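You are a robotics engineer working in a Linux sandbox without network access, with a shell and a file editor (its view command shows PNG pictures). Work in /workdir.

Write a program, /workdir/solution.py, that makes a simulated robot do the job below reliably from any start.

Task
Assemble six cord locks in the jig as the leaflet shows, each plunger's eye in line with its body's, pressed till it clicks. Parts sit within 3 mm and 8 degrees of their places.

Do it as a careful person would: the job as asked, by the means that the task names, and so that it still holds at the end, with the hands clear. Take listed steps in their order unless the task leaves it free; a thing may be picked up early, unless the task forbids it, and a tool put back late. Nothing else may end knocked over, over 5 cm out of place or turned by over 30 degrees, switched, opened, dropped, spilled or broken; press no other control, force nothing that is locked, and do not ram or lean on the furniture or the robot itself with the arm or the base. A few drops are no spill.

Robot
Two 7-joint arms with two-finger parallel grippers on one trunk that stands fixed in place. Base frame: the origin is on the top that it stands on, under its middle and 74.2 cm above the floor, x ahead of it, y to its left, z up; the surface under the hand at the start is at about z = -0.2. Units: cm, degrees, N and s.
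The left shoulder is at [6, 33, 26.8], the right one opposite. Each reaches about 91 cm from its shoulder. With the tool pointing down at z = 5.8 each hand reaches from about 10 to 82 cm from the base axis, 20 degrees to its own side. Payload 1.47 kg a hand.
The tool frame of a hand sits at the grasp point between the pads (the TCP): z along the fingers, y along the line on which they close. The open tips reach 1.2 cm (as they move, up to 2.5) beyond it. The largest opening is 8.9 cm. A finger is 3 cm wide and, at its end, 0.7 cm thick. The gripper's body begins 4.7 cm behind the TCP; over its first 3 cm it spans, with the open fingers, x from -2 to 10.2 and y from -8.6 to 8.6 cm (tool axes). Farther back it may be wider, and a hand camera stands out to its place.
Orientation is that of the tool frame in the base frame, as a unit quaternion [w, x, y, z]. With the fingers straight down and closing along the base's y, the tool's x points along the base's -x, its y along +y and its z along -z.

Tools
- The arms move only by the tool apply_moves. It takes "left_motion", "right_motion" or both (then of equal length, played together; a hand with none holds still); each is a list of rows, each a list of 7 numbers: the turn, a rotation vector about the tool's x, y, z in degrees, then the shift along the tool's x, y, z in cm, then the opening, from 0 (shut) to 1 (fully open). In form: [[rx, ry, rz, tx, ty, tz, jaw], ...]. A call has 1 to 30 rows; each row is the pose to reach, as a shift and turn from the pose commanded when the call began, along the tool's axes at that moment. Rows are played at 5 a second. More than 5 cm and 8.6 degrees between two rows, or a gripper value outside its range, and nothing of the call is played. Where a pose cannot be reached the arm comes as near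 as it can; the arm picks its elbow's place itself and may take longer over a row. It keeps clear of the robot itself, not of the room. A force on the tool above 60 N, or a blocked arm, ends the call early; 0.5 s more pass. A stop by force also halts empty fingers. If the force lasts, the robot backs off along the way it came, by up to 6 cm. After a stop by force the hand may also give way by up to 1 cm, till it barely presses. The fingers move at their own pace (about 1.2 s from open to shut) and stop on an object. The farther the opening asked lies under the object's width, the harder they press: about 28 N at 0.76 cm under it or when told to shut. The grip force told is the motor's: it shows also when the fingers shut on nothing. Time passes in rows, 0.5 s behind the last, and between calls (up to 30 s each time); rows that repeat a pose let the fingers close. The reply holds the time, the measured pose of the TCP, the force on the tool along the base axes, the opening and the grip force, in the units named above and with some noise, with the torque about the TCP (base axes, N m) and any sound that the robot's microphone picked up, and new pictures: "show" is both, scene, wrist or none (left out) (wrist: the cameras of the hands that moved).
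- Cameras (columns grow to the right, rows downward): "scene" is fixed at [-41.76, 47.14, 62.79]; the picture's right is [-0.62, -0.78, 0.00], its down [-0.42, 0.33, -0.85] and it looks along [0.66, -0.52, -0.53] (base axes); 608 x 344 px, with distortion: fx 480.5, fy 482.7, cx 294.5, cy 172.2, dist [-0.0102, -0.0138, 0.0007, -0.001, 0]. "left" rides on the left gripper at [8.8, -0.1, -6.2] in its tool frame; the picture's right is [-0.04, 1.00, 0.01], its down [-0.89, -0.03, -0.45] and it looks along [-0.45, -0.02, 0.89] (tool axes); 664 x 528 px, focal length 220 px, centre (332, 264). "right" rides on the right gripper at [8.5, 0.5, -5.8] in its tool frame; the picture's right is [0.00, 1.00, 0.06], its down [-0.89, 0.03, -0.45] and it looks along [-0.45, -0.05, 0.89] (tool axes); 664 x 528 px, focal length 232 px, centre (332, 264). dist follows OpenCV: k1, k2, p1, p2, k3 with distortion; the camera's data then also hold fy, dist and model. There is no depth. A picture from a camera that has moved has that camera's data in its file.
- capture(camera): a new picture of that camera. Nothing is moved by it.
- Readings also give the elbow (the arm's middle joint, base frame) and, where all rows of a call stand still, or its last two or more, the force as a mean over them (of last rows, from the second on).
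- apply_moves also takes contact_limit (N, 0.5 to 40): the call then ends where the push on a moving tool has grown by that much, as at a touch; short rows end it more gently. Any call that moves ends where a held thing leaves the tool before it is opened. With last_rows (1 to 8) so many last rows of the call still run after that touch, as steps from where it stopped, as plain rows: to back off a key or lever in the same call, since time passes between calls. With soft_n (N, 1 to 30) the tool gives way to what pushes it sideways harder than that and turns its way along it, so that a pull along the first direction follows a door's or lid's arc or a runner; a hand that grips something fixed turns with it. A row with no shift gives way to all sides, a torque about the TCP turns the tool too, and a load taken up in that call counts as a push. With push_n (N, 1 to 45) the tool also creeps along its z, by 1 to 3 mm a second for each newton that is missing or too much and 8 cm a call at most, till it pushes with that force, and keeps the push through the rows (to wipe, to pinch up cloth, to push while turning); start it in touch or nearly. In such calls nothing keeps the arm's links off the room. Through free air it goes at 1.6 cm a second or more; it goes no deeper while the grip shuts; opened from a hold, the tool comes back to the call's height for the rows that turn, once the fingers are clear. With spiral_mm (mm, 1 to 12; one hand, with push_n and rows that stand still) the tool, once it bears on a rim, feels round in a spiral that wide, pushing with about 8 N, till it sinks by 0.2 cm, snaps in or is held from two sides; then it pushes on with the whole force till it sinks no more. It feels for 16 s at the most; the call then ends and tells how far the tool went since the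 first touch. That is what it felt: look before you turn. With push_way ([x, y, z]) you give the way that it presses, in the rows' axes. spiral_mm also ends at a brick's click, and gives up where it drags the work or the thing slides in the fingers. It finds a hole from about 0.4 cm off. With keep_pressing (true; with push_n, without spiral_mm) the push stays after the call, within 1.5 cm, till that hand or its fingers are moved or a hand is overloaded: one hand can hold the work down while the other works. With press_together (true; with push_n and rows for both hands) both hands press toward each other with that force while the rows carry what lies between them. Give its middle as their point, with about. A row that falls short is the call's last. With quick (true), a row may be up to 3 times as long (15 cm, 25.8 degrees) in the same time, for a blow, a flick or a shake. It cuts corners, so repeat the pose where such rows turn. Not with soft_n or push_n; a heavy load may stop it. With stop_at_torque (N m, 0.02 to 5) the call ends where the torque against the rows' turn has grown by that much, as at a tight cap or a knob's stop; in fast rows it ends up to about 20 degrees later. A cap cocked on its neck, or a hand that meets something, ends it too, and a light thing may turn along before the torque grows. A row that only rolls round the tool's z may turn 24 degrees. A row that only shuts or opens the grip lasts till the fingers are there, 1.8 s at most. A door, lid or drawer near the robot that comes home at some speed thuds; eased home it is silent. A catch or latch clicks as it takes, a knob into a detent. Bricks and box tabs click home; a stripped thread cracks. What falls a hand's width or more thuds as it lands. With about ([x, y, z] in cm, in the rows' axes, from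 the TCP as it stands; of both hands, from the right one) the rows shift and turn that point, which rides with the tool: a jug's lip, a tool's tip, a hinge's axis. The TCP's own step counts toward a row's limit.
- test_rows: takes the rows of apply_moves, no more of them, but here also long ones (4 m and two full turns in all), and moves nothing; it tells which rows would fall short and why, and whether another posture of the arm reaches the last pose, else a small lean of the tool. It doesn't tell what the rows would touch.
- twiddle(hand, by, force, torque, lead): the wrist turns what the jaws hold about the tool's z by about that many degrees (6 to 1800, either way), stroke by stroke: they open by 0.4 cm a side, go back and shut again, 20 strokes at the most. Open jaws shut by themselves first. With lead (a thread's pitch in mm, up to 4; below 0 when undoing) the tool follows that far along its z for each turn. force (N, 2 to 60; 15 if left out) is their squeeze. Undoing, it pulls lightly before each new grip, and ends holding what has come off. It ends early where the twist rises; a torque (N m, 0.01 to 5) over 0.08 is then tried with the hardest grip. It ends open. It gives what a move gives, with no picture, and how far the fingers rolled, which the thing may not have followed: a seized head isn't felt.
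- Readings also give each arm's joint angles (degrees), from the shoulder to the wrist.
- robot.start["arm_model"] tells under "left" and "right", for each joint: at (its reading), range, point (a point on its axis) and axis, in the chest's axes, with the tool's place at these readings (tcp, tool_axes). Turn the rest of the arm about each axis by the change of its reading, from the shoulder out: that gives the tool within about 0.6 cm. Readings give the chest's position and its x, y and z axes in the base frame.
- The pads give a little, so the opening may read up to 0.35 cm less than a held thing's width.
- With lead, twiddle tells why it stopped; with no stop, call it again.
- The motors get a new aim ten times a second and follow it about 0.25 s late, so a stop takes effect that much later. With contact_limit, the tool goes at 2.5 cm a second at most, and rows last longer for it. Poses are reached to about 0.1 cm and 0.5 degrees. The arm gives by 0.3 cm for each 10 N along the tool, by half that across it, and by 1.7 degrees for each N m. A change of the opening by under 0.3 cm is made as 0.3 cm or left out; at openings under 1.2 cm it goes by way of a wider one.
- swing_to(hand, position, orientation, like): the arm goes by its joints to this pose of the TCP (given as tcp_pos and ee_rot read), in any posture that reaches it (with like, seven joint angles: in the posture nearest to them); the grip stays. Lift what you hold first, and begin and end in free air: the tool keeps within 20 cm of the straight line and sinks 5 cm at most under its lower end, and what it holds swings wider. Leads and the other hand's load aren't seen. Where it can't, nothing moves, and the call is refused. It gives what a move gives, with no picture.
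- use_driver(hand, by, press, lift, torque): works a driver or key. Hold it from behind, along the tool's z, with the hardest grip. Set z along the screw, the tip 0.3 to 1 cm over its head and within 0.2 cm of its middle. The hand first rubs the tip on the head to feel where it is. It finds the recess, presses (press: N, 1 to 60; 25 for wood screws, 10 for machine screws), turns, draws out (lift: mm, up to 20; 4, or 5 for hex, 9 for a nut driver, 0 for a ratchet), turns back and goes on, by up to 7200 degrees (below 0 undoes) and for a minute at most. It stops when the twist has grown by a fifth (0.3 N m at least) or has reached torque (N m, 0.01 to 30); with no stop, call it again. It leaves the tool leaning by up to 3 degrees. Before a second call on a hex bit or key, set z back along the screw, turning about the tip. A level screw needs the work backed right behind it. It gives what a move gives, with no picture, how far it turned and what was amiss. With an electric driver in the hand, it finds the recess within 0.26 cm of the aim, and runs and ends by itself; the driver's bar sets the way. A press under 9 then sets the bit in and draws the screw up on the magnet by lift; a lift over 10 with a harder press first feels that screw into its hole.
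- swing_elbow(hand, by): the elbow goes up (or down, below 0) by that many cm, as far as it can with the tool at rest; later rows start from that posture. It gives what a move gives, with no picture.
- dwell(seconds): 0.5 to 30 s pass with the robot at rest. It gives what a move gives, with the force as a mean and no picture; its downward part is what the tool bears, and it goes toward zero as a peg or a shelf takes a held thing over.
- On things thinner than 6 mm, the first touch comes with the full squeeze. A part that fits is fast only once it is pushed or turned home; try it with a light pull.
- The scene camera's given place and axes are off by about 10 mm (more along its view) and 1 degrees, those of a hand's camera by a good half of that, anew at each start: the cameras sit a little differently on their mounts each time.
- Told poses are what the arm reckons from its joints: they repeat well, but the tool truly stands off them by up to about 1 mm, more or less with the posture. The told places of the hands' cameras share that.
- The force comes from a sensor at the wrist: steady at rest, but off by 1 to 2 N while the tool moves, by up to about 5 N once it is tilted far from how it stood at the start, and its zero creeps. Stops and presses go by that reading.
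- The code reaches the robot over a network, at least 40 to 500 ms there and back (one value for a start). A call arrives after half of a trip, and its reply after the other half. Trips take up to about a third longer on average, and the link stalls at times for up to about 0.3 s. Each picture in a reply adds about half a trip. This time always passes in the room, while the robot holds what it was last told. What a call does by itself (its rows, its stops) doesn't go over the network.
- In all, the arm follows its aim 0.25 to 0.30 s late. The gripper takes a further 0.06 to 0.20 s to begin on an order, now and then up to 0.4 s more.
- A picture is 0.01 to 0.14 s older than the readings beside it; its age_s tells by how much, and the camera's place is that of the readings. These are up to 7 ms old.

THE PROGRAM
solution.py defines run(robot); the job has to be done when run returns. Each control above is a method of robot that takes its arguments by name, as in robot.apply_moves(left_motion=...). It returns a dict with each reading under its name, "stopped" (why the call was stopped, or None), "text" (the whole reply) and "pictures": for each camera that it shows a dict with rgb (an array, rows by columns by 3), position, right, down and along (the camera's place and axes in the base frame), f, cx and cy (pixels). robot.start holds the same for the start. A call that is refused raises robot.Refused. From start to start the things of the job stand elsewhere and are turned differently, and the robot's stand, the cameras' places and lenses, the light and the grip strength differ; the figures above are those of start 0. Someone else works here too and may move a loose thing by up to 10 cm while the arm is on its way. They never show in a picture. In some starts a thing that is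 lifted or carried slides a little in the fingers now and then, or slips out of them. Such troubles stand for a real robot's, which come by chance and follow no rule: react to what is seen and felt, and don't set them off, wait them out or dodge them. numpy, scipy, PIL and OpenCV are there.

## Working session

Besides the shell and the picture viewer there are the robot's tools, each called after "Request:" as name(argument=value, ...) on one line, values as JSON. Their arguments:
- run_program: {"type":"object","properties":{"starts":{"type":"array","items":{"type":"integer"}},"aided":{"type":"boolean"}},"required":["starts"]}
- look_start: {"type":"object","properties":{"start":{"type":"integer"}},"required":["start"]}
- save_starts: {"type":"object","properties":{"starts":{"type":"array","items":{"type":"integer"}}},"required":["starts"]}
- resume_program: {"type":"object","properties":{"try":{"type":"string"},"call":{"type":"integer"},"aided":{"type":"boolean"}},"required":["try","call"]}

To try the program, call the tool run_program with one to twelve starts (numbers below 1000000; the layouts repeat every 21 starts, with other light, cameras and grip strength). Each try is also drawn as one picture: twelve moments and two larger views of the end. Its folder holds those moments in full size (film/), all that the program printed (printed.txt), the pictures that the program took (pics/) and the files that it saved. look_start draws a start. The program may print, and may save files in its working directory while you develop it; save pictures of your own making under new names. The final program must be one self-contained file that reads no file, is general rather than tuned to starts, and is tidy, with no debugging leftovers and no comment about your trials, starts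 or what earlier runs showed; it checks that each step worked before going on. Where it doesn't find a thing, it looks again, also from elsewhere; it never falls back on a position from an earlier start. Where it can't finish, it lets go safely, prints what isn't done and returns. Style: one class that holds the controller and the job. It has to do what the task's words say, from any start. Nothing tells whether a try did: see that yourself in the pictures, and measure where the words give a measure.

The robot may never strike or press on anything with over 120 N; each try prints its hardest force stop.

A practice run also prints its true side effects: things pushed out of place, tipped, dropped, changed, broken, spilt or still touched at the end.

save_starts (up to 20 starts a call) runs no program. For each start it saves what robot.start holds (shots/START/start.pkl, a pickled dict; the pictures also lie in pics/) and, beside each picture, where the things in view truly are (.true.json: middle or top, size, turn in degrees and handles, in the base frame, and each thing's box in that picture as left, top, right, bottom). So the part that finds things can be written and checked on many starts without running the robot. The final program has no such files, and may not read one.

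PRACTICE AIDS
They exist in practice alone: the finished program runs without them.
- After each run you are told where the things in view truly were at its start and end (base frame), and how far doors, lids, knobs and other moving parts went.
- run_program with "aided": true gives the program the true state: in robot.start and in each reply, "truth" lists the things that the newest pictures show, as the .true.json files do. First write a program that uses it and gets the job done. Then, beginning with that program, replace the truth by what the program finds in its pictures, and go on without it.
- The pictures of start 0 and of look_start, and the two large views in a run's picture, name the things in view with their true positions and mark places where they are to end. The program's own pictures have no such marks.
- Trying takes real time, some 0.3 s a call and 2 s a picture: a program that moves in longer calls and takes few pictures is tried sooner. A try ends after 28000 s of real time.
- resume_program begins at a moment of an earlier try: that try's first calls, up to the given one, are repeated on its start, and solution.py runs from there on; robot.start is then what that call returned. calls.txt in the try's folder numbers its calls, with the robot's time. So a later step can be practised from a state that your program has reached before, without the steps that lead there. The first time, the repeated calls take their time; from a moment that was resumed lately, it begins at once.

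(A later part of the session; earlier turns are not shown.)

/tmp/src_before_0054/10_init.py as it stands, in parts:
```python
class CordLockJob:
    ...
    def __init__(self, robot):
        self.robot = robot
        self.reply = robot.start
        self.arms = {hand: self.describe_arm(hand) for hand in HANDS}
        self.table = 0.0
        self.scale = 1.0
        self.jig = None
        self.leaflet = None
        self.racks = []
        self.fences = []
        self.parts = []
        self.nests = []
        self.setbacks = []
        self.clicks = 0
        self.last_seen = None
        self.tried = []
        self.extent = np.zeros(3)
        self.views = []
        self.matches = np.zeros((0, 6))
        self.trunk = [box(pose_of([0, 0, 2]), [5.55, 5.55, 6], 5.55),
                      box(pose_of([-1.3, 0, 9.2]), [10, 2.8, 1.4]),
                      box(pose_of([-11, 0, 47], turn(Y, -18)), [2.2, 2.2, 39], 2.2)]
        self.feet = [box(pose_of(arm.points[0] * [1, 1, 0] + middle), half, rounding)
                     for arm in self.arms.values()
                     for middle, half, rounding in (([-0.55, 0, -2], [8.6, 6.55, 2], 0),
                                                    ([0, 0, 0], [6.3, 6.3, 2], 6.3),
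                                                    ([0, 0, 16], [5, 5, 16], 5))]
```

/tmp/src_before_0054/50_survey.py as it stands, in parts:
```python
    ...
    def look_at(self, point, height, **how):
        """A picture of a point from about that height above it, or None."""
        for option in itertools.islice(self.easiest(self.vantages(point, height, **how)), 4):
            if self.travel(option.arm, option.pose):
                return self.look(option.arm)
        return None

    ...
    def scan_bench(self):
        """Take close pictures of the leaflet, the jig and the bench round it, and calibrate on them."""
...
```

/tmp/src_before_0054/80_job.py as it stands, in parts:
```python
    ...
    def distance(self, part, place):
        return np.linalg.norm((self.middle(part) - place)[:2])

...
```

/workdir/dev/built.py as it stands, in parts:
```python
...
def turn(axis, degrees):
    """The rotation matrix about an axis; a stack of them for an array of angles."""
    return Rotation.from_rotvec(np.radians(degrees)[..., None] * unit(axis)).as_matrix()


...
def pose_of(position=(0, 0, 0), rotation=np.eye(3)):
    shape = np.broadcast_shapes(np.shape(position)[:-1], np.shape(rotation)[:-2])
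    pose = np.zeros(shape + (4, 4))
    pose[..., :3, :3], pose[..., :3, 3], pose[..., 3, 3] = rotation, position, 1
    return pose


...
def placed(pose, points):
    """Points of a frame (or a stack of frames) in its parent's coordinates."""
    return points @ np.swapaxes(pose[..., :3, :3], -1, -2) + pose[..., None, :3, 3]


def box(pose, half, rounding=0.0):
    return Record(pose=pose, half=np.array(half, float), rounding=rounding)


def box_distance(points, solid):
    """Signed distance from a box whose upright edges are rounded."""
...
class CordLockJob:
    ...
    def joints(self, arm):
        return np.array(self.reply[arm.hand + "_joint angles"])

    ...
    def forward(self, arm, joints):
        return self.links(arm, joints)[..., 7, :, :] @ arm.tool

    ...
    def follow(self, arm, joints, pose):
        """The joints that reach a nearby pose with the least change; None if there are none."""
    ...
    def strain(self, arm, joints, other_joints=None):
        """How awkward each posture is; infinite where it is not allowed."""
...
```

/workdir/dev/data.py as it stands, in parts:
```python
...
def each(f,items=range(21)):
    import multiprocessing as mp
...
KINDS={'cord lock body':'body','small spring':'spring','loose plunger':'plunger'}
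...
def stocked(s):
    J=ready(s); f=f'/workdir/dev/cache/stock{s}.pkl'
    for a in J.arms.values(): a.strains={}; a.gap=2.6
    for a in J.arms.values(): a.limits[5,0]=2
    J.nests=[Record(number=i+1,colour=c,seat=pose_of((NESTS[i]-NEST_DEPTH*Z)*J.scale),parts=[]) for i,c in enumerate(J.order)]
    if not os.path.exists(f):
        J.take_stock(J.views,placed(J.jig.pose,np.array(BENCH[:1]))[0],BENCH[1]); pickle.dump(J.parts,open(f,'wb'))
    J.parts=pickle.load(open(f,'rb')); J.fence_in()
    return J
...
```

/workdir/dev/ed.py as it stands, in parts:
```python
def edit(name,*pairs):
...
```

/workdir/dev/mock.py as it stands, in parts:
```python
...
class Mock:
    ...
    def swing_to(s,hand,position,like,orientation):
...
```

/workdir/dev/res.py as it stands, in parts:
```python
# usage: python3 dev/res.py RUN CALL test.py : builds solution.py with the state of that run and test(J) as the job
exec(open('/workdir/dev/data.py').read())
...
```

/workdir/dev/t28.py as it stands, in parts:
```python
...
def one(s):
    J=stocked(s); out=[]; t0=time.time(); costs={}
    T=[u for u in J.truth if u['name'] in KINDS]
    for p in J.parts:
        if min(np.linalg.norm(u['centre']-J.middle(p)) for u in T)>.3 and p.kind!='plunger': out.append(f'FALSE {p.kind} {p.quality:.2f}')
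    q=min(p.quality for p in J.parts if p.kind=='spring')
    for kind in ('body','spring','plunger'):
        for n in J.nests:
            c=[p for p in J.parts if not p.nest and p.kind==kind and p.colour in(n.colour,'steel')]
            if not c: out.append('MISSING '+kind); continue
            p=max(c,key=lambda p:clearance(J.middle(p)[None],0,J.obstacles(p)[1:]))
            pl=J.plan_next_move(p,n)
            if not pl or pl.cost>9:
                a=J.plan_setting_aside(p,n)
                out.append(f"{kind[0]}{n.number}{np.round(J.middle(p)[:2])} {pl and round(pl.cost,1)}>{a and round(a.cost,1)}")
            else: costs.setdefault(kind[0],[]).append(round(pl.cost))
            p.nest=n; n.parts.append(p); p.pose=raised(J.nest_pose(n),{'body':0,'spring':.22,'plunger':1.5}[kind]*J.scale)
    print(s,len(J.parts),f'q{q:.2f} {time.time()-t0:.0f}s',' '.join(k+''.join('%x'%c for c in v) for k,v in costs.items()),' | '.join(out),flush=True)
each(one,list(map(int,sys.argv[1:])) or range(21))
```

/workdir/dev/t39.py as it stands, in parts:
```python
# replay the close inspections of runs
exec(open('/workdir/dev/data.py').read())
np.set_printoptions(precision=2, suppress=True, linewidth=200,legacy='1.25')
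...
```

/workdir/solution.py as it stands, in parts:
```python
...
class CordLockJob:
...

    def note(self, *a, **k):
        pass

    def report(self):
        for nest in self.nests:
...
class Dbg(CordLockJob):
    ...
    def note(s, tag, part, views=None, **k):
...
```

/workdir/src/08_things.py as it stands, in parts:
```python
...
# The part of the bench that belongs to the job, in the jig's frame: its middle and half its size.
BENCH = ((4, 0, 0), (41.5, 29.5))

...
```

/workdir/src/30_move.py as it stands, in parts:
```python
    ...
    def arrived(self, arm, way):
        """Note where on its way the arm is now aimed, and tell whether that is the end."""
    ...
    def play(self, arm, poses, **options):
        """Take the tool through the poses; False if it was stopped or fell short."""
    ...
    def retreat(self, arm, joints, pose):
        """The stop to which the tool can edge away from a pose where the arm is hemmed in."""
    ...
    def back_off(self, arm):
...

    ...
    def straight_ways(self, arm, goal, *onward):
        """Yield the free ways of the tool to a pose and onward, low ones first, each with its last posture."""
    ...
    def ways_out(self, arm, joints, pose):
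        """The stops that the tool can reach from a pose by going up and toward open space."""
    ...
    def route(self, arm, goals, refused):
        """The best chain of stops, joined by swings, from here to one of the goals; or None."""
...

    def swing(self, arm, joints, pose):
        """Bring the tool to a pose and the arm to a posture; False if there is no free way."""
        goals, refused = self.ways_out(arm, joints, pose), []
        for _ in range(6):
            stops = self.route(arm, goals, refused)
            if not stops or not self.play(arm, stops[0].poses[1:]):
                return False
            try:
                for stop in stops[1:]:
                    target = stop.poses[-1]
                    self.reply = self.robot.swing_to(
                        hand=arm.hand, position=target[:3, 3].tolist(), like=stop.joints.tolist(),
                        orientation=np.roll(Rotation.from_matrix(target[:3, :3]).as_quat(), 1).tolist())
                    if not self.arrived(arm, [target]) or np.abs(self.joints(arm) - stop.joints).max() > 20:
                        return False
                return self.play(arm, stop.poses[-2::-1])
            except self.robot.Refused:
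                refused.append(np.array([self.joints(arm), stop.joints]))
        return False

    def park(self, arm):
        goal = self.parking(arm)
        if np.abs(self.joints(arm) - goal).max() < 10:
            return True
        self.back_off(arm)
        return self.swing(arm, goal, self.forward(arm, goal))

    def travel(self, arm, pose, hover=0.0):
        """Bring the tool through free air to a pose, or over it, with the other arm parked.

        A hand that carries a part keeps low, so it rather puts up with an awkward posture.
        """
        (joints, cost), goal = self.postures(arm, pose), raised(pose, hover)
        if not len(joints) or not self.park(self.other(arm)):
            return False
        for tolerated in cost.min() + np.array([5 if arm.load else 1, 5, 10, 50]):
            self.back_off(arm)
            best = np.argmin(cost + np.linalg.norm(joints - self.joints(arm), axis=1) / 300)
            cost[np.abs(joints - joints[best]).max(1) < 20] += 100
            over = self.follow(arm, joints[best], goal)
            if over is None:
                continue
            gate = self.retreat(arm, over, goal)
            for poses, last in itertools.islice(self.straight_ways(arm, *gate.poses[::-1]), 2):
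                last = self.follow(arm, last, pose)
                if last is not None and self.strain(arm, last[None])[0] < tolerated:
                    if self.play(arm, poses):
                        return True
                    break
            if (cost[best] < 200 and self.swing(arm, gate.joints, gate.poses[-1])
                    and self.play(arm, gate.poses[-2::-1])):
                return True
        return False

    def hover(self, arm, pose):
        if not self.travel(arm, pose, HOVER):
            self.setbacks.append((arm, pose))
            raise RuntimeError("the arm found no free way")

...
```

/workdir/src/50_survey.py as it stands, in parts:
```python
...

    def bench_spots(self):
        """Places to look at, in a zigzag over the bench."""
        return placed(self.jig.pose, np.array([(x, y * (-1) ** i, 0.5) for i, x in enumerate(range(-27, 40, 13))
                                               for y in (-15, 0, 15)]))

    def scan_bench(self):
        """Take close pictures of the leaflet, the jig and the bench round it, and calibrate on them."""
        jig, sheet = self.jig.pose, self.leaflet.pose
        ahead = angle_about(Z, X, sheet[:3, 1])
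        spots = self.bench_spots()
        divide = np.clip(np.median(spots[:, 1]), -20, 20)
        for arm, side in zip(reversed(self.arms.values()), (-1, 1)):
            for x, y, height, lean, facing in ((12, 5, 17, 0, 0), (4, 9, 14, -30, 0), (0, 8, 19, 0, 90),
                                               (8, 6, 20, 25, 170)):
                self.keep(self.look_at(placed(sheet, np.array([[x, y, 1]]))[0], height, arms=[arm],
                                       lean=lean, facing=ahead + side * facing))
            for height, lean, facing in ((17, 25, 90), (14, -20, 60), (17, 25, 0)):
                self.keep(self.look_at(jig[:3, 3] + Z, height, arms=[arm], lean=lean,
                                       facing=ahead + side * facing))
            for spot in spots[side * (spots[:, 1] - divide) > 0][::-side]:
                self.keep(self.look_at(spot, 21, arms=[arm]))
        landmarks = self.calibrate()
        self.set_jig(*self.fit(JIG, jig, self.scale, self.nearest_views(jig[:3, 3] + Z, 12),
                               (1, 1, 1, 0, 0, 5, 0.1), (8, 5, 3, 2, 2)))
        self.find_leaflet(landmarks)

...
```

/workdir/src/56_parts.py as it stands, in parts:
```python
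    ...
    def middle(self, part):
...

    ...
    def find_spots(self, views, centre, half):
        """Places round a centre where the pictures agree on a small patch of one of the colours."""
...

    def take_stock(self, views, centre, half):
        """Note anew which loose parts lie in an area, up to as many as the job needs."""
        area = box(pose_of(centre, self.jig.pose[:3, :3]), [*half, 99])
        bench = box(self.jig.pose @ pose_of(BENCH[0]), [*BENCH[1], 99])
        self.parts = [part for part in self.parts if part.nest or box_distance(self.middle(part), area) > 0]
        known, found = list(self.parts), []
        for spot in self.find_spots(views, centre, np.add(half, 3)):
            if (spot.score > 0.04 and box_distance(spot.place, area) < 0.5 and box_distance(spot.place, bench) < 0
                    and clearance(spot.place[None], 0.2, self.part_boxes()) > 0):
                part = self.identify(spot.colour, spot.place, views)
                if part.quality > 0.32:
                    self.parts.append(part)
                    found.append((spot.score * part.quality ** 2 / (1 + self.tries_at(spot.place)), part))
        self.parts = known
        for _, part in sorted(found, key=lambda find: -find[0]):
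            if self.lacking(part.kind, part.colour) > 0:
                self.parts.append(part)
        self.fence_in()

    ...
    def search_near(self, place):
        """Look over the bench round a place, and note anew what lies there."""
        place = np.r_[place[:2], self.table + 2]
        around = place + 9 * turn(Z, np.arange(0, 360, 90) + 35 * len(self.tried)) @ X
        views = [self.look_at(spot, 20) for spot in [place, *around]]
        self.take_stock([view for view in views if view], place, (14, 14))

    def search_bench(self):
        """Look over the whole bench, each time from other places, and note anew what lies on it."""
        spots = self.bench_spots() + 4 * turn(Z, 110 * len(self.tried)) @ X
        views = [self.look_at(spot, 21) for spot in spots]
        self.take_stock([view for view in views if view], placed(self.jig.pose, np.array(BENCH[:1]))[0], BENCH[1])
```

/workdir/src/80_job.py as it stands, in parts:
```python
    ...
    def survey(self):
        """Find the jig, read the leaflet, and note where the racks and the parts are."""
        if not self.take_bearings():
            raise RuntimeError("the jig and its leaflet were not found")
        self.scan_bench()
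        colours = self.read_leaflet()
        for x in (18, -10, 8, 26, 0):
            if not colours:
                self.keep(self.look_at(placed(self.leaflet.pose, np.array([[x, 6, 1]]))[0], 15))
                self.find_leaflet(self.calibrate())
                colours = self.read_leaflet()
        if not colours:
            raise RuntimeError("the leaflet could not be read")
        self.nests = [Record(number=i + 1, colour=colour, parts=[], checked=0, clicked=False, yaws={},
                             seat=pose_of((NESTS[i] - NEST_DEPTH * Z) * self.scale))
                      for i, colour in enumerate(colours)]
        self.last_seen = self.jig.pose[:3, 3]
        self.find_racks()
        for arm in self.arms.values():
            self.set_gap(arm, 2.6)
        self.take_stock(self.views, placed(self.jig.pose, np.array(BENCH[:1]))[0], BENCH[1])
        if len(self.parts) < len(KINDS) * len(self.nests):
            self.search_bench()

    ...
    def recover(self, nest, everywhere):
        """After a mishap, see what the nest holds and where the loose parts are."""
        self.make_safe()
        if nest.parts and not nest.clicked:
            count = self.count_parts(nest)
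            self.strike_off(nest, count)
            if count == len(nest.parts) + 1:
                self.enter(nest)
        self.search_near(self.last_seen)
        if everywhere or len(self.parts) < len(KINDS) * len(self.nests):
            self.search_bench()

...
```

```bash
cd /workdir && python3 - <<'E'
exec(open('dev/ed.py').read())
edit('30_move.py',
(("    def swing(self, arm, joints, pose):","    def park("),'''    def swing_leg(self, arm, joints, pose, splits=2):
        """One swing to a pose and posture, made in halves where the robot refuses it whole."""
        try:
            self.reply = self.robot.swing_to(
                hand=arm.hand, position=pose[:3, 3].tolist(), like=joints.tolist(),
                orientation=np.roll(Rotation.from_matrix(pose[:3, :3]).as_quat(), 1).tolist())
        except self.robot.Refused:
            if not splits:
                raise
            half = (self.joints(arm) + joints) / 2
            return (self.swing_leg(arm, half, self.forward(arm, half), splits - 1)
                    and self.swing_leg(arm, joints, pose, splits - 1))
        return self.arrived(arm, [pose]) and np.abs(self.joints(arm) - joints).max() < 20

    def swing(self, arm, joints, pose):
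        """Bring the tool to a pose and the arm to a posture; False if there is no free way."""
        goals, refused = self.ways_out(arm, joints, pose), []
        for _ in range(6):
            stops = self.route(arm, goals, refused)
            if not stops or not self.play(arm, stops[0].poses[1:]):
                return False
            try:
                for stop in stops[1:]:
                    if not self.swing_leg(arm, stop.joints, stop.poses[-1]):
                        return False
                return self.play(arm, stop.poses[-2::-1])
            except self.robot.Refused:
                refused.append(np.array([self.joints(arm), stop.joints]))
        return False

'''),
(("        for tolerated in cost.min()","    def hover("),'''        rank = cost + np.linalg.norm(joints - self.joints(arm), axis=1) / 300
        for tolerated in cost.min() + np.array([5 if arm.load else 1, 5, 10, 50]):
            self.back_off(arm)
            best, untried = joints[rank.argmin()], rank.min() < 100
            rank[np.abs(joints - best).max(1) < 20] += 100
            over = self.follow(arm, best, goal)
            if over is None:
                continue
            gate = self.retreat(arm, over, goal)
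            for poses, last in itertools.islice(self.straight_ways(arm, *gate.poses[::-1]), 2):
                last = self.follow(arm, last, pose)
                if last is not None and self.strain(arm, last[None])[0] < tolerated:
                    if self.play(arm, poses):
                        return True
                    break
            if untried and self.swing(arm, gate.joints, gate.poses[-1]) and self.play(arm, gate.poses[-2::-1]):
                return True
        return False

'''))
edit('10_init.py',("        self.tried = []\n","        self.tried = []\n        self.vain_searches = 0\n"))
edit('50_survey.py',
(("    def bench_spots(self):","    def scan_bench("),'''    def bench(self):
        """The area in which parts are looked for; it widens when searches keep coming up short."""
        wider = np.clip(4 * (self.vain_searches - 1), 0, 12)
        return box(self.jig.pose @ pose_of(BENCH_MIDDLE), BENCH_HALF + wider)

    def bench_spots(self):
        """Places to look at, in a zigzag over the bench."""
        spots = np.array([(x, y * (-1) ** i, 0.5) for i, x in enumerate(range(-27, 40, 13)) for y in (-15, 0, 15)])
        return placed(self.jig.pose, spots * self.bench().half / BENCH_HALF)

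'''))
edit('08_things.py',("BENCH = ((4, 0, 0), (41.5, 29.5))","BENCH_MIDDLE, BENCH_HALF = np.array([(4, 0, 0), (41.5, 29.5, 99)])"))
edit('56_parts.py',
(("    def take_stock(","            if (spot.score"),'''    def all_known(self):
        return len(self.parts) >= len(KINDS) * len(self.nests)

    def take_stock(self, views, area):
        """Note anew which loose parts lie in an area, up to as many as the job needs."""
        self.parts = [part for part in self.parts if part.nest or box_distance(self.middle(part), area) > 0]
        known, found, bench = list(self.parts), [], self.bench()
        for spot in self.find_spots(views, area.pose[:3, 3], area.half[:2] + 3):
'''),
("place, (14, 14))","box(pose_of(place, self.jig.pose[:3, :3]), (14, 14, 99)))"),
(("        spots = self.bench_spots() + 4",None),'''        spots = self.bench_spots() + 4 * turn(Z, 110 * (len(self.tried) + self.vain_searches)) @ X
        views = [self.look_at(spot, 21) for spot in spots]
        self.take_stock([view for view in views if view], self.bench())
        self.vain_searches += not self.all_known()
'''))
edit('80_job.py',
("self.take_stock(self.views, placed(self.jig.pose, np.array(BENCH[:1]))[0], BENCH[1])","self.take_stock(self.views, self.bench())"),
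("        if len(self.parts) < len(KINDS) * len(self.nests):","        if not self.all_known():"),
("everywhere or len(self.parts) < len(KINDS) * len(self.nests):","everywhere or not self.all_known():"))
edit('/workdir/dev/data.py',("placed(J.jig.pose,np.array(BENCH[:1]))[0],BENCH[1])","J.bench())"))
E
sh dev/mk.sh; cat > dev/t51.py <<'E'
# what would be taken for a missing part, in the usual and in the widest search area
exec(open('/workdir/dev/data.py').read())
np.set_printoptions(precision=0, suppress=True, linewidth=200,legacy='1.25')
def one(s):
    J=stocked(s); true=list(J.parts); J.lacking=lambda *a:1; J.vain_searches=9; t0=time.time()
    J.take_stock(J.views,J.bench()); J.vain_searches=0; o=[]
    for i,p in enumerate(J.parts):
        if min(J.distance(q,J.middle(p)) for q in true)>.5: o.append(f"{p.kind[0]}{box_distance(J.middle(p),J.bench()):.0f}:{p.quality:.1f}".replace('0.','.'))
    print(s,f'{time.time()-t0:.0f}s',' '.join(o),flush=True)
each(one,range(0,21,2))
E
time timeout 570 python3 dev/t51.py
```

```text
built
2 39s 
0 42s s6:.3
4 42s p8:.3
6 41s s5:1.0 s-17:1.0
10 39s 
8 44s s5:1.0 s-5:1.0 b12:.3 s-6:1.0 b5:.3
12 41s 
14 48s p6:.3 s6:1.0
16 43s 
18 42s s6:1.0
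20 48s s6:1.0 s-15:.6 b10:.3 b4:.3
real	4m15.804s
user	7m32.048s
sys	0m14.915s
```

```bash
cd /workdir && python3 - <<'E'
exec(open('dev/ed.py').read())
edit('50_survey.py',("def bench(self):","def bench(self, widest=12):"),("- 1), 0, 12)","- 1), 0, widest)"))
edit('56_parts.py',("""        known, found, bench = list(self.parts), [], self.bench()
        for spot in self.find_spots(views, area.pose[:3, 3], area.half[:2] + 3):
""","""        known, found = list(self.parts), []
        for spot in self.find_spots(views, area.pose[:3, 3], area.half[:2] + 3):
            bench = self.bench(widest=3) if spot.colour == "steel" else self.bench()
"""))
E
cat > dev/final.sh <<'E'
cd /workdir; cat src/*.py | grep -v "self\.note(" | python3 -c "
import sys
s=sys.stdin.read().replace('''    def note(self, *a, **k):
        pass

''','')
open('solution.py','w').write(s)"; python3 -m py_compile solution.py && echo final built
E
sh dev/final.sh; python3 -m pyflakes solution.py 2>&1 | head; python3 -m pycodestyle --max-line-length=120 solution.py 2>&1 | head -5; awk 'length>120{print FILENAME":"NR": "length}' solution.py; grep -n "note\b\|pickle\|open(\|truth" solution.py; grep -n -B2 -A1 "# -----" solution.py | cut -c1-60 | head -60; python3 - <<'E'
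import ast,re,collections
s=open('/workdir/solution.py').read(); t=ast.parse(s); c=collections.Counter(re.findall(r'\w+',s))
names=[n.name for n in ast.walk(t) if isinstance(n,ast.FunctionDef)]+[n.id for n in ast.walk(t) if isinstance(n,ast.Name) and n.id.isupper()]+[n.attr for n in ast.walk(t) if isinstance(n,ast.Attribute) and isinstance(n.ctx,ast.Store)]
print('unused',{n for n in names if c[n]<2})
for f in ast.walk(t):
    if isinstance(f,ast.FunctionDef):
        st={n.id for n in ast.walk(f) if isinstance(n,ast.Name) and isinstance(n.ctx,ast.Store)}|{a.arg for a in f.args.args}; ld={n.id for n in ast.walk(f) if isinstance(n,ast.Name) and isinstance(n.ctx,ast.Load)}
        if st-ld-{'_'}: print(f.name,st-ld-{'_'})
E
```

```text
final built
python3.13: No module named pyflakes
python3.13: No module named pycodestyle
1416:        """Look over the bench round a place, and note anew what lies there."""
1423:        """Look over the whole bench, each time from other places, and note anew what lies on it."""
1730:        """Find the jig, read the leaflet, and note where the racks and the parts are."""
283-                                                    ([0,
284-                                                    ([0,
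285:    # --------------------------------------------------
286-
--
483-        return self.upright(arm, away, self.joints(arm)[
484-
485:    # --------------------------------------------------
486-
--
741-                if np.isfinite(cost):
742-                    heapq.heappush(queue, (cost, i, True
743:    # --------------------------------------------------
744-
--
879-
880-
881:    # ------------------------------------------------- 
882-
--
939-        return *moved(change), np.sum(contrast * np.exp(
940-
941:    # --------------------------------------------------
942-
--
1195-                self.racks.append(rack)
1196-
1197:    # -------------------------------------------------
1198-
--
1427-        self.vain_searches += not self.all_known()
1428-
1429:    # -------------------------------------------------
1430-
--
1564-        return self.jig.pose @ nest.seat
1565-
1566:    # -------------------------------------------------
1567-
--
1725-        self.slide(arm, raised(arm.aim, HOVER))
1726-
1727:    # -------------------------------------------------
1728-
unused {'__init__'}
```

```bash
cd /workdir && python3 - <<'E'
import glob,re
for f in sorted(glob.glob('src/*.py')):
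    s=open(f).read(); n=f[4:6]
    s=s.strip('\n')+'\n'
    lead={'00':'','05':'\n\n','07':'\n\n','08':'\n\n','10':'\n\n'}.get(n,'\n')
    open(f,'w').write(lead+s)
E
sh dev/final.sh; python3 - <<'E'
import re
s=open('/workdir/solution.py').read()
print(len(s.split('\n')),[s[m.start()-20:m.end()+20] for m in re.finditer(r'\n\n\n    |\n\n\n\n|[^\n]\n\n(def|class) |[^\n:d]\n    def ',s)])
E
cp solution.py dev/final_v1.py
```

```text
final built
1928 []
```

Request:
run_program(starts=[1050,2101,3153,4205,5257,6309,7362,8413,9465,10516,11567,12620])

```text
start 1050: the program ran to its end; ended at 1808 s after 915 calls; force stops 0; side effects: none; picture: runs/041_start1050/film.png
truly, at the start (base frame, cm): cord lock body middle [34.3, -27.5, 1.1], turned -164.0 degrees; small spring middle [26.9, 27.7, 0.4], turned 83.0 degrees; cord lock body middle [16.0, 11.2, 1.1], turned 127.0 degrees; small spring middle [19.7, -2.4, 0.4], turned 29.0 degrees; cord lock body middle [8.3, -6.9, 1.1], turned -130.0 degrees; small spring middle [19.9, 8.2, 0.4], turned 125.0 degrees; cord lock body middle [2.6, 9.6, 1.1], turned 50.0 degrees; small spring middle [18.3, 12.7, 0.4], turned 54.0 degrees; cord lock body middle [44.3, -16.5, 1.1], turned 9.0 degrees; small spring middle [41.4, 13.8, 0.4], turned -4.0 degrees; cord lock body middle [26.2, -21.4, 1.1], turned 176.0 degrees; small spring middle [17.0, 4.5, 0.4], turned -68.0 degrees; loose plunger middle [27.8, -2.0, 0.5], turned 171.0 degrees; loose plunger middle [18.6, 31.4, 0.4], turned 150.0 degrees; loose plunger middle [12.4, 6.0, 0.4], turned 107.0 degrees; loose plunger middle [33.9, 8.8, 0.4], turned 128.0 degrees
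truly, at the end (base frame, cm): cord lock body middle [24.7, 6.4, 1.6], turned 95.0 degrees; cord lock body middle [25.1, 2.7, 1.6], turned 95.0 degrees; cord lock body middle [24.4, 10.1, 1.6], turned -85.0 degrees; cord lock body middle [24.1, 13.9, 1.6], turned -85.0 degrees; cord lock body middle [23.5, 21.4, 1.6], turned -85.0 degrees; cord lock body middle [23.8, 17.6, 1.6], turned 95.0 degrees; loose plunger middle [24.7, 6.4, 2.9], turned 94.0 degrees; loose plunger middle [23.8, 17.6, 2.9], turned 92.0 degrees; loose plunger middle [24.1, 13.9, 2.9], turned 95.0 degrees; loose plunger middle [24.4, 10.1, 2.9], turned -87.0 degrees; loose plunger middle [23.5, 21.4, 2.9], turned -87.0 degrees; loose plunger middle [25.1, 2.7, 2.9], turned -89.0 degrees
Mishap: the body is not where it was
Mishap: the part slipped out of the fingers
Done: the blue cord lock in nest 1.
Done: the red cord lock in nest 2.
Done: the yellow cord lock in nest 3.
Done: the yellow cord lock in nest 4.
Done: the blue cord lock in nest 5.
Done: the red cord lock in nest 6.

start 2101: the program ran to its end; ended at 1561 s after 678 calls; force stops 0; side effects: none; picture: runs/041_start2101/film.png
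truly, at the start (base frame, cm): cord lock body middle [31.5, -35.1, 0.7], turned -123.0 degrees; small spring middle [25.0, -7.2, 0.0], turned 92.0 degrees; cord lock body middle [30.7, -15.5, 0.7], turned 104.0 degrees; small spring middle [17.4, -30.3, 0.0], turned -14.0 degrees; cord lock body middle [49.0, -17.9, 0.7], turned 61.0 degrees; small spring middle [20.0, 1.5, 0.0], turned -144.0 degrees; cord lock body middle [50.7, -27.4, 0.7], turned -145.0 degrees; small spring middle [32.4, 4.2, 0.0], turned -171.0 degrees; cord lock body middle [23.4, 9.1, 0.7], turned -89.0 degrees; small spring middle [34.4, -5.0, 0.0], turned 135.0 degrees; cord lock body middle [13.9, -1.1, 0.7], turned -178.0 degrees; small spring middle [22.5, -21.0, 0.0], turned 67.0 degrees; loose plunger middle [46.2, 8.0, 0.0], turned -100.0 degrees; loose plunger middle [25.9, 20.1, 0.0], turned 168.0 degrees; loose plunger middle [20.2, -6.9, 0.0], turned 112.0 degrees; loose plunger middle [39.2, 24.6, 0.0], turned 133.0 degrees
truly, at the end (base frame, cm): cord lock body middle [27.5, 11.1, 1.3], turned -82.0 degrees; cord lock body middle [30.3, -8.1, 1.3], turned 99.0 degrees; cord lock body middle [28.6, 3.5, 1.3], turned -82.0 degrees; cord lock body middle [29.1, -0.4, 1.3], turned -82.0 degrees; cord lock body middle [29.7, -4.2, 1.3], turned 98.0 degrees; cord lock body middle [28.0, 7.3, 1.3], turned -82.0 degrees; loose plunger middle [27.5, 11.1, 2.6], turned 98.0 degrees; loose plunger middle [28.0, 7.3, 2.6], turned 98.0 degrees; loose plunger middle [28.6, 3.5, 2.6], turned -83.0 degrees; loose plunger middle [29.1, -0.4, 2.6], turned 98.0 degrees; loose plunger middle [29.7, -4.2, 2.6], turned 99.0 degrees; loose plunger middle [30.3, -8.1, 2.6], turned -81.0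 degrees
Mishap: the body is not where it was
Done: the blue cord lock in nest 1.
Done: the red cord lock in nest 2.
Done: the yellow cord lock in nest 3.
Done: the yellow cord lock in nest 4.
Done: the blue cord lock in nest 5.
Done: the red cord lock in nest 6.

start 3153: the program ran to its end; ended at 3988 s after 1597 calls; force stops 0; side effects: none; picture: runs/041_start3153/film.png
truly, at the start (base frame, cm): cord lock body middle [30.6, -16.2, 0.8], turned 165.0 degrees; small spring middle [42.5, -1.1, 0.2], turned -139.0 degrees; cord lock body middle [31.0, -12.8, 0.8], turned 82.0 degrees; small spring middle [20.3, -15.5, 0.2], turned -71.0 degrees; cord lock body middle [31.8, -27.3, 0.8], turned -127.0 degrees; small spring middle [45.0, -15.0, 0.2], turned -5.0 degrees; cord lock body middle [25.8, -27.6, 0.8], turned 175.0 degrees; small spring middle [19.1, 2.3, 0.2], turned -162.0 degrees; cord lock body middle [14.1, 11.4, 0.8], turned 137.0 degrees; small spring middle [20.1, -21.6, 0.2], turned 7.0 degrees; cord lock body middle [25.4, -9.3, 0.8], turned -40.0 degrees; small spring middle [32.5, -32.2, 0.2], turned 45.0 degrees; loose plunger middle [41.7, 25.7, 0.2], turned 111.0 degrees; loose plunger middle [18.6, 10.1, 0.2], turned 67.0 degrees; loose plunger middle [23.7, 1.7, 0.2], turned -92.0 degrees; loose plunger middle [16.3, -2.4, 0.2], turned 68.0 degrees
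truly, at the end (base frame, cm): cord lock body middle [27.8, -2.6, 1.4], turned -87.0 degrees; cord lock body middle [27.4, 4.8, 1.4], turned -88.0 degrees; cord lock body middle [27.2, 8.4, 1.4], turned -87.0 degrees; cord lock body middle [26.9, 15.8, 1.4], turned 93.0 degrees; cord lock body middle [27.1, 12.1, 1.4], turned 93.0 degrees; small spring middle [28.2, -4.4, 1.6], turned -109.0 degrees; loose plunger middle [27.6, 1.0, 2.6], turned 93.0 degrees; loose plunger middle [20.8, 7.2, 0.2], turned 53.0 degrees; loose plunger middle [27.4, 4.8, 2.6], turned -86.0 degrees; loose plunger middle [27.2, 8.4, 2.6], turned 93.0 degrees; loose plunger middle [26.9, 15.8, 2.6], turned 92.0 degrees; loose plunger middle [27.1, 12.1, 2.6], turned -85.0 degrees
Mishap: the part slipped out of the fingers
Mishap: the body is not where it was
Mishap: the part slipped out of the fingers
Mishap: the fingers did not close on the spring
Mishap: the spring is not where it was
Mishap: the spring is not where it was
Mishap: the fingers did not close on the spring
Mishap: the fingers did not close on the spring
Mishap: the fingers did not close on the spring
Mishap: the spring is not where it was
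Mishap: no spring was found for nest 6
Mishap: the spring is not where it was
Mishap: the fingers did not close on the spring
Mishap: the fingers did not close on the spring
Mishap: the fingers did not close on the spring
Mishap: the fingers did not close on the spring
Mishap: the fingers did not close on the spring
Mishap: the fingers did not close on the spring
Mishap: the spring is not where it was
Mishap: the fingers did not close on the spring
Mishap: the fingers did not close on the spring
Mishap: the fingers did not close on the spring
Mishap: the fingers did not close on the spring
Mishap: the fingers did not close on the spring
Mishap: the fingers did not close on the spring
Mishap: the fingers did not close on the spring
Mishap: the fingers did not close on the spring
Mishap: the fingers did not close on the spring
Mishap: the fingers did not close on the spring
Mishap: the fingers did not close on the spring
Mishap: the fingers did not close on the spring
Mishap: the fingers did not close on the spring
Mishap: the fingers did not close on the spring
Mishap: the fingers did not close on the spring
Done: the blue cord lock in nest 1.
Done: the red cord lock in nest 2.
Done: the yellow cord lock in nest 3.
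Done: the yellow cord lock in nest 4.
Done: the blue cord lock in nest 5.
Not done: nest 6 has no spring.

start 4205: the program ran to its end; ended at 1348 s after 626 calls; force stops 0; side effects: none; picture: runs/041_start4205/film.png
truly, at the start (base frame, cm): cord lock body middle [32.5, -30.9, 1.1], turned 142.0 degrees; small spring middle [23.5, -18.7, 0.2], turned 145.0 degrees; cord lock body middle [16.1, -28.8, 1.1], turned 101.0 degrees; small spring middle [13.0, -13.5, 0.4], turned -152.0 degrees; cord lock body middle [32.3, -23.2, 1.1], turned -92.0 degrees; small spring middle [18.8, -13.4, 0.4], turned -59.0 degrees; small spring middle [31.3, -20.1, 0.4], turned 141.0 degrees; cord lock body middle [44.6, -32.3, 1.1], turned 82.0 degrees; small spring middle [13.3, -17.3, 0.4], turned 14.0 degrees; cord lock body middle [32.7, -5.1, 1.1], turned -150.0 degrees; small spring middle [33.2, -11.6, 0.4], turned 77.0 degrees; loose plunger middle [31.3, 17.5, 0.4], turned -68.0 degrees; loose plunger middle [35.3, 25.0, 0.4], turned 84.0 degrees; loose plunger middle [19.8, 0.8, 0.4], turned 39.0 degrees; loose plunger middle [44.4, -17.9, 0.4], turned -178.0 degrees; loose plunger middle [21.3, -7.8, 0.4], turned 25.0 degrees
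truly, at the end (base frame, cm): cord lock body middle [28.1, -12.9, 1.7], turned 91.0 degrees; small spring middle [27.8, -1.2, 1.3], turned 147.0 degrees; cord lock body middle [27.9, -5.1, 1.7], turned -88.0 degrees; small spring middle [27.7, 2.7, 1.3], turned 152.0 degrees; cord lock body middle [27.8, -1.2, 1.7], turned -89.0 degrees; cord lock body middle [28.0, -9.0, 1.7], turned -89.0 degrees; cord lock body middle [27.7, 2.7, 1.7], turned 90.0 degrees; loose plunger middle [27.7, 2.7, 3.0], turned -88.0 degrees; loose plunger middle [27.8, -1.2, 3.0], turned -88.0 degrees; loose plunger middle [27.9, -5.1, 3.0], turned -88.0 degrees; loose plunger middle [28.1, -12.9, 3.0], turned -89.0 degrees
Done: the yellow cord lock in nest 1.
Done: the blue cord lock in nest 2.
Done: the red cord lock in nest 3.
Done: the red cord lock in nest 4.
Done: the yellow cord lock in nest 5.
Done: the blue cord lock in nest 6.

start 5257: the program ran to its end; ended at 1727 s after 753 calls; force stops 0; side effects: none; picture: runs/041_start5257/film.png
truly, at the start (base frame, cm): cord lock body middle [19.5, 1.2, 0.6], turned -173.0 degrees; small spring middle [44.4, -20.3, 0.0], turned -23.0 degrees; cord lock body middle [22.8, -14.2, 0.6], turned -139.0 degrees; cord lock body middle [5.5, -14.3, 0.6], turned 98.0 degrees; small spring middle [32.2, -21.6, 0.0], turned 51.0 degrees; cord lock body middle [42.3, -17.0, 0.6], turned -133.0 degrees; small spring middle [30.7, 3.7, 0.0], turned -32.0 degrees; cord lock body middle [13.8, 2.8, 0.6], turned 125.0 degrees; small spring middle [40.0, -28.7, 0.0], turned 157.0 degrees; cord lock body middle [44.1, -3.3, 0.6], turned 93.0 degrees; small spring middle [31.1, -16.3, 0.0], turned -131.0 degrees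; loose plunger middle [32.1, -5.1, 0.0], turned -96.0 degrees; loose plunger middle [19.1, 15.7, 0.0], turned 73.0 degrees; loose plunger middle [42.6, 3.1, 0.0], turned -67.0 degrees; loose plunger middle [28.9, 6.7, 0.0], turned 164.0 degrees; loose plunger middle [15.4, 19.3, 0.0], turned -121.0 degrees
truly, at the end (base frame, cm): cord lock body middle [25.7, 8.7, 1.2], turned -85.0 degrees; cord lock body middle [27.3, -9.4, 1.2], turned -85.0 degrees; cord lock body middle [26.6, -2.1, 1.2], turned 95.0 degrees; cord lock body middle [26.3, 1.5, 1.2], turned -85.0 degrees; cord lock body middle [27.0, -5.8, 1.2], turned 95.0 degrees; cord lock body middle [26.0, 5.0, 1.2], turned -85.0 degrees; loose plunger middle [25.7, 8.7, 2.4], turned 95.0 degrees; loose plunger middle [26.0, 5.0, 2.4], turned -85.0 degrees; loose plunger middle [26.3, 1.5, 2.4], turned -89.0 degrees; loose plunger middle [26.6, -2.1, 2.4], turned -85.0 degrees; loose plunger middle [27.0, -5.8, 2.4], turned -86.0 degrees; loose plunger middle [27.3, -9.4, 2.4], turned -85.0 degrees
Mishap: the plunger is not where it was
Done: the blue cord lock in nest 1.
Done: the red cord lock in nest 2.
Done: the yellow cord lock in nest 3.
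Done: the yellow cord lock in nest 4.
Done: the blue cord lock in nest 5.
Done: the red cord lock in nest 6.

start 6309: the program ran to its end; ended at 1482 s after 670 calls; force stops 0; side effects: none; picture: runs/041_start6309/film.png
truly, at the start (base frame, cm): cord lock body middle [17.4, 12.9, 1.0], turned -86.0 degrees; small spring middle [20.0, -1.0, 0.3], turned 3.0 degrees; cord lock body middle [30.5, -5.5, 1.0], turned 14.0 degrees; small spring middle [35.6, 16.4, 0.3], turned -133.0 degrees; cord lock body middle [19.8, -6.1, 1.0], turned 48.0 degrees; small spring middle [31.2, -20.0, 0.3], turned -20.0 degrees; cord lock body middle [20.1, -29.5, 1.0], turned 32.0 degrees; small spring middle [28.3, -8.8, 0.1], turned -117.0 degrees; cord lock body middle [37.8, -23.8, 1.0], turned -80.0 degrees; small spring middle [31.4, -9.8, 0.3], turned 29.0 degrees; cord lock body middle [27.5, 5.5, 1.0], turned 156.0 degrees; small spring middle [41.5, 3.4, 0.3], turned -135.0 degrees; loose plunger middle [10.2, 4.3, 0.3], turned 170.0 degrees; loose plunger middle [19.7, 30.7, 0.3], turned 134.0 degrees; loose plunger middle [26.8, -7.4, 0.3], turned -87.0 degrees; loose plunger middle [23.9, -11.6, 0.3], turned -116.0 degrees
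truly, at the end (base frame, cm): cord lock body middle [24.4, 2.6, 1.6], turned 101.0 degrees; cord lock body middle [22.1, 14.7, 1.6], turned -79.0 degrees; cord lock body middle [22.8, 10.7, 1.6], turned 101.0 degrees; cord lock body middle [23.6, 6.6, 1.6], turned -79.0 degrees; cord lock body middle [21.3, 18.8, 1.6], turned 101.0 degrees; cord lock body middle [25.1, -1.4, 1.6], turned 101.0 degrees; loose plunger middle [21.3, 18.8, 3.0], turned 100.0 degrees; loose plunger middle [22.1, 14.7, 3.0], turned -78.0 degrees; loose plunger middle [23.6, 6.6, 3.0], turned -80.0 degrees; loose plunger middle [22.8, 10.7, 3.0], turned 101.0 degrees; loose plunger middle [24.4, 2.6, 3.0], turned -79.0 degrees; loose plunger middle [25.1, -1.4, 3.0], turned -79.0 degrees
Done: the blue cord lock in nest 1.
Done: the red cord lock in nest 2.
Done: the yellow cord lock in nest 3.
Done: the yellow cord lock in nest 4.
Done: the blue cord lock in nest 5.
Done: the red cord lock in nest 6.

start 7362: the program ran to its end; ended at 148 s after 59 calls; force stops 0; side effects: none; picture: runs/041_start7362/film.png
truly, at the start (base frame, cm): cord lock body middle [14.8, -1.9, 0.3], turned -102.0 degrees; small spring middle [25.5, -8.5, -0.3], turned -170.0 degrees; cord lock body middle [5.5, -9.3, 0.3], turned 14.0 degrees; cord lock body middle [34.9, -9.2, 0.3], turned -177.0 degrees; cord lock body middle [20.9, -38.3, 0.3], turned 154.0 degrees; small spring middle [18.8, -18.9, -0.3], turned 1.0 degrees; cord lock body middle [36.2, -33.7, 0.3], turned -63.0 degrees; cord lock body middle [22.5, -26.8, 0.3], turned -35.0 degrees; small spring middle [19.5, -32.4, -0.3], turned -98.0 degrees; loose plunger middle [17.5, -15.3, -0.3], turned 87.0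 degrees; loose plunger middle [34.9, -20.7, -0.3], turned 167.0 degrees; loose plunger middle [24.6, -13.4, -0.3], turned 123.0 degrees; loose plunger middle [33.5, 25.2, -0.3], turned -30.0 degrees; loose plunger middle [25.2, 7.7, 0.6], turned -27.0 degrees; loose plunger middle [40.3, 1.5, -0.3], turned -87.0 degrees; leaflet middle [54.1, -8.6, 12.4], turned -107.0 degrees
truly, at the end (base frame, cm): cord lock body middle [14.8, -1.9, 0.3], turned -102.0 degrees; small spring middle [25.5, -8.5, -0.3], turned -170.0 degrees; cord lock body middle [5.5, -9.3, 0.3], turned 14.0 degrees; cord lock body middle [34.9, -9.2, 0.3], turned -177.0 degrees; small spring middle [10.0, -25.7, -0.3], turned 67.0 degrees; cord lock body middle [20.9, -38.3, 0.3], turned 154.0 degrees; small spring middle [18.8, -18.9, -0.3], turned 1.0 degrees; cord lock body middle [36.2, -33.7, 0.3], turned -63.0 degrees; small spring middle [8.1, -15.1, -0.3], turned 123.0 degrees; cord lock body middle [22.5, -26.8, 0.3], turned -35.0 degrees; small spring middle [19.5, -32.4, -0.3], turned -98.0 degrees; loose plunger middle [17.5, -15.3, -0.3], turned 87.0 degrees; loose plunger middle [34.9, -20.7, -0.3], turned 167.0 degrees; loose plunger middle [24.6, -13.4, -0.3], turned 123.0 degrees; loose plunger middle [33.5, 25.2, -0.3], turned -30.0 degrees; loose plunger middle [25.2, 7.7, 0.6], turned -27.0 degrees
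Mishap: the jig and its leaflet were not found
Not done: no cord lock has been assembled.

start 8413: the program ran to its end; ended at 1688 s after 782 calls; force stops 0; side effects: none; picture: runs/041_start8413/film.png
truly, at the start (base frame, cm): cord lock body middle [8.2, -11.4, 1.2], turned 149.0 degrees; small spring middle [30.8, 2.7, 0.5], turned -55.0 degrees; cord lock body middle [27.2, 6.4, 1.2], turned -90.0 degrees; small spring middle [29.0, 1.5, 0.3], turned -92.0 degrees; cord lock body middle [24.9, -12.9, 1.2], turned -7.0 degrees; small spring middle [36.2, -23.6, 0.5], turned 82.0 degrees; cord lock body middle [38.7, -8.7, 1.2], turned 28.0 degrees; small spring middle [19.4, 5.4, 0.5], turned -73.0 degrees; cord lock body middle [17.7, -20.2, 1.2], turned -38.0 degrees; small spring middle [20.5, -4.5, 0.5], turned 145.0 degrees; cord lock body middle [23.0, -27.1, 1.2], turned 12.0 degrees; small spring middle [17.0, -27.2, 0.5], turned -110.0 degrees; loose plunger middle [25.0, 36.5, 0.5], turned -33.0 degrees; loose plunger middle [39.0, -19.5, 0.5], turned 99.0 degrees; loose plunger middle [14.3, 17.1, 0.5], turned 122.0 degrees; loose plunger middle [14.1, 11.4, 0.5], turned -36.0 degrees
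truly, at the end (base frame, cm): cord lock body middle [23.6, 20.1, 1.8], turned 89.0 degrees; cord lock body middle [23.4, 0.2, 1.8], turned 90.0 degrees; cord lock body middle [23.5, 12.2, 1.8], turned -90.0 degrees; cord lock body middle [23.5, 8.2, 1.8], turned -91.0 degrees; cord lock body middle [23.5, 4.2, 1.8], turned -90.0 degrees; cord lock body middle [23.6, 16.2, 1.8], turned -90.0 degrees; loose plunger middle [23.5, 4.2, 3.2], turned -91.0 degrees; loose plunger middle [23.4, 0.2, 3.2], turned -90.0 degrees; loose plunger middle [23.5, 12.2, 3.2], turned -90.0 degrees; loose plunger middle [23.5, 8.2, 3.2], turned -93.0 degrees; loose plunger middle [23.6, 20.1, 3.2], turned -90.0 degrees; loose plunger middle [23.6, 16.2, 3.2], turned 88.0 degrees
Mishap: the spring is not where it was
Mishap: the arm found no free way
Done: the yellow cord lock in nest 1.
Done: the blue cord lock in nest 2.
Done: the red cord lock in nest 3.
Done: the red cord lock in nest 4.
Done: the yellow cord lock in nest 5.
Done: the blue cord lock in nest 6.

start 9465: the program ran to its end; ended at 1434 s after 726 calls; force stops 0; side effects: none; picture: runs/041_start9465/film.png
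truly, at the start (base frame, cm): cord lock body middle [49.8, -69.7, 0.2], turned -123.0 degrees; small spring middle [54.5, -43.5, -0.4], turned -166.0 degrees; cord lock body middle [39.6, -39.7, 0.2], turned -86.0 degrees; small spring middle [42.1, -11.4, -0.4], turned -80.0 degrees; cord lock body middle [45.4, -58.5, 0.2], turned -5.0 degrees; small spring middle [34.8, -11.8, -0.4], turned -73.0 degrees; cord lock body middle [50.6, -17.0, 0.2], turned -135.0 degrees; small spring middle [51.8, -65.1, -0.4], turned -12.0 degrees; cord lock body middle [40.8, -50.8, 0.2], turned 173.0 degrees; small spring middle [39.6, -57.1, -0.4], turned -163.0 degrees; cord lock body middle [43.2, -43.9, 0.2], turned 109.0 degrees; small spring middle [36.0, -36.1, -0.4], turned 25.0 degrees; loose plunger middle [27.2, -18.8, -0.3], turned -98.0 degrees; loose plunger middle [34.4, -31.6, -0.3], turned 152.0 degrees; loose plunger middle [39.4, -19.5, -0.3], turned 21.0 degrees; loose plunger middle [31.7, -44.6, -0.3], turned -74.0 degrees
truly, at the end (base frame, cm): cord lock body middle [44.5, -36.5, 0.8], turned 126.0 degrees; cord lock body middle [38.4, -27.8, 0.8], turned -55.0 degrees; cord lock body middle [42.5, -33.6, 0.8], turned -55.0 degrees; cord lock body middle [40.4, -30.7, 0.8], turned -55.0 degrees; cord lock body middle [36.3, -25.0, 0.8], turned -55.0 degrees; cord lock body middle [46.6, -39.3, 0.8], turned 126.0 degrees; small spring middle [38.3, -27.9, 0.4], turned -152.0 degrees; loose plunger middle [36.3, -25.0, 2.0], turned -55.0 degrees; loose plunger middle [38.4, -27.8, 2.0], turned -56.0 degrees; loose plunger middle [42.5, -33.6, 2.0], turned -54.0 degrees; loose plunger middle [40.4, -30.7, 2.0], turned -56.0 degrees; loose plunger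 middle [44.5, -36.5, 2.0], turned -55.0 degrees; loose plunger middle [46.6, -39.3, 2.0], turned 126.0 degrees
Done: the blue cord lock in nest 1.
Done: the red cord lock in nest 2.
Done: the yellow cord lock in nest 3.
Done: the yellow cord lock in nest 4.
Done: the blue cord lock in nest 5.
Done: the red cord lock in nest 6.

start 10516: the program ran to its end; ended at 1891 s after 773 calls; force stops 0; side effects: none; picture: runs/041_start10516/film.png
truly, at the start (base frame, cm): cord lock body middle [31.7, -25.8, 1.0], turned 175.0 degrees; cord lock body middle [1.4, -20.6, 1.0], turned 70.0 degrees; small spring middle [21.5, -36.0, 0.3], turned -35.0 degrees; cord lock body middle [1.0, -7.9, 1.0], turned -145.0 degrees; cord lock body middle [23.8, -24.7, 1.0], turned -59.0 degrees; small spring middle [38.1, -0.6, 0.3], turned -68.0 degrees; cord lock body middle [35.8, -25.4, 1.0], turned -68.0 degrees; loose plunger middle [26.8, 20.2, 0.3], turned 108.0 degrees; loose plunger middle [41.6, 26.1, 0.3], turned -50.0 degrees; loose plunger middle [24.4, 26.5, 0.3], turned 122.0 degrees; loose plunger middle [28.5, 5.1, 0.3], turned -82.0 degrees; loose plunger middle [45.9, 12.3, 0.3], turned 88.0 degrees; loose plunger middle [9.1, 14.2, 0.3], turned 171.0 degrees; leaflet middle [53.0, -11.3, 12.1], turned -101.0 degrees; spring rack middle [31.7, -11.7, 0.4], turned -95.0 degrees; plunger rack middle [33.9, 13.2, 0.4], turned -95.0 degrees
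truly, at the end (base frame, cm): cord lock body middle [23.2, 0.5, 1.6], turned 85.0 degrees; cord lock body middle [23.5, 4.3, 1.6], turned -95.0 degrees; cord lock body middle [22.8, -3.3, 1.6], turned -95.0 degrees; loose plunger middle [23.2, 0.5, 2.8], turned -94.0 degrees; loose plunger middle [22.8, -3.3, 2.8], turned -96.0 degrees; loose plunger middle [23.5, 4.3, 2.8], turned -95.0 degrees
Mishap: the part slipped out of the fingers
Mishap: the spring is not where it was
Done: the blue cord lock in nest 1.
Done: the red cord lock in nest 2.
Done: the yellow cord lock in nest 3.
Done: the yellow cord lock in nest 4.
Done: the blue cord lock in nest 5.
Done: the red cord lock in nest 6.

start 11567: the program ran to its end; ended at 1630 s after 722 calls; force stops 0; side effects: none; picture: runs/041_start11567/film.png
truly, at the start (base frame, cm): cord lock body middle [14.8, -18.8, 1.2], turned -139.0 degrees; small spring middle [45.6, 8.5, 0.5], turned 101.0 degrees; cord lock body middle [38.2, -28.0, 1.2], turned 121.0 degrees; small spring middle [36.3, -17.1, 0.5], turned 80.0 degrees; cord lock body middle [42.9, -0.8, 1.2], turned 127.0 degrees; small spring middle [39.9, -14.9, 0.5], turned 39.0 degrees; cord lock body middle [26.6, -21.7, 1.2], turned 121.0 degrees; small spring middle [18.0, -14.3, 0.5], turned -93.0 degrees; cord lock body middle [9.7, -11.3, 1.2], turned -125.0 degrees; small spring middle [31.5, -2.1, 0.5], turned -101.0 degrees; cord lock body middle [0.8, -17.2, 1.2], turned 54.0 degrees; small spring middle [33.7, -30.1, 0.5], turned -28.0 degrees; loose plunger middle [49.1, 2.0, 0.6], turned 2.0 degrees; loose plunger middle [20.3, 0.1, 0.6], turned -78.0 degrees; loose plunger middle [19.0, -5.6, 0.6],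 turned -46.0 degrees; loose plunger middle [22.4, -4.0, 0.6], turned -11.0 degrees
truly, at the end (base frame, cm): cord lock body middle [28.7, 2.9, 1.8], turned -105.0 degrees; cord lock body middle [27.7, -0.9, 1.8], turned 75.0 degrees; cord lock body middle [26.7, -4.7, 1.8], turned 75.0 degrees; cord lock body middle [25.6, -8.5, 1.8], turned -105.0 degrees; cord lock body middle [24.6, -12.3, 1.8], turned 75.0 degrees; cord lock body middle [23.6, -16.1, 1.8], turned 75.0 degrees; loose plunger middle [24.6, -12.3, 3.2], turned 75.0 degrees; loose plunger middle [27.7, -0.9, 3.2], turned -106.0 degrees; loose plunger middle [26.7, -4.7, 3.2], turned -106.0 degrees; loose plunger middle [25.6, -8.5, 3.2], turned -105.0 degrees; loose plunger middle [28.7, 2.9, 3.2], turned 73.0 degrees; loose plunger middle [23.6, -16.1, 3.2], turned -104.0 degrees
Done: the yellow cord lock in nest 1.
Done: the blue cord lock in nest 2.
Done: the red cord lock in nest 3.
Done: the red cord lock in nest 4.
Done: the yellow cord lock in nest 5.
Done: the blue cord lock in nest 6.

start 12620: the program ran to its end; ended at 1514 s after 708 calls; force stops 0; side effects: none; picture: runs/041_start12620/film.png
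truly, at the start (base frame, cm): cord lock body middle [20.1, 10.1, 0.9], turned -64.0 degrees; small spring middle [28.0, -7.5, 0.3], turned 74.0 degrees; cord lock body middle [9.5, 1.1, 0.9], turned -74.0 degrees; small spring middle [30.4, 4.9, 0.3], turned -49.0 degrees; cord lock body middle [18.8, -3.9, 0.9], turned -82.0 degrees; small spring middle [30.1, 1.1, 0.3], turned 113.0 degrees; cord lock body middle [28.3, -27.1, 0.9], turned -2.0 degrees; small spring middle [39.9, -28.5, 0.3], turned -177.0 degrees; cord lock body middle [15.8, -16.4, 0.9], turned 126.0 degrees; small spring middle [41.2, 19.4, 0.3], turned 125.0 degrees; cord lock body middle [25.8, -10.4, 0.9], turned -18.0 degrees; small spring middle [24.8, -7.7, 0.3], turned 30.0 degrees; loose plunger middle [24.9, -23.8, 0.3], turned -176.0 degrees; loose plunger middle [39.8, 15.7, 0.3], turned -133.0 degrees; loose plunger middle [38.3, 31.7, 0.3], turned 47.0 degrees; loose plunger middle [51.4, 30.3, 0.3], turned -37.0 degrees
truly, at the end (base frame, cm): loose plunger middle [25.4, 3.7, 2.6], turned -93.0 degrees; loose plunger middle [25.6, 7.2, 2.6], turned -93.0 degrees
Done: the blue cord lock in nest 1.
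Done: the red cord lock in nest 2.
Done: the yellow cord lock in nest 3.
Done: the yellow cord lock in nest 4.
Done: the blue cord lock in nest 5.
Done: the red cord lock in nest 6.
```

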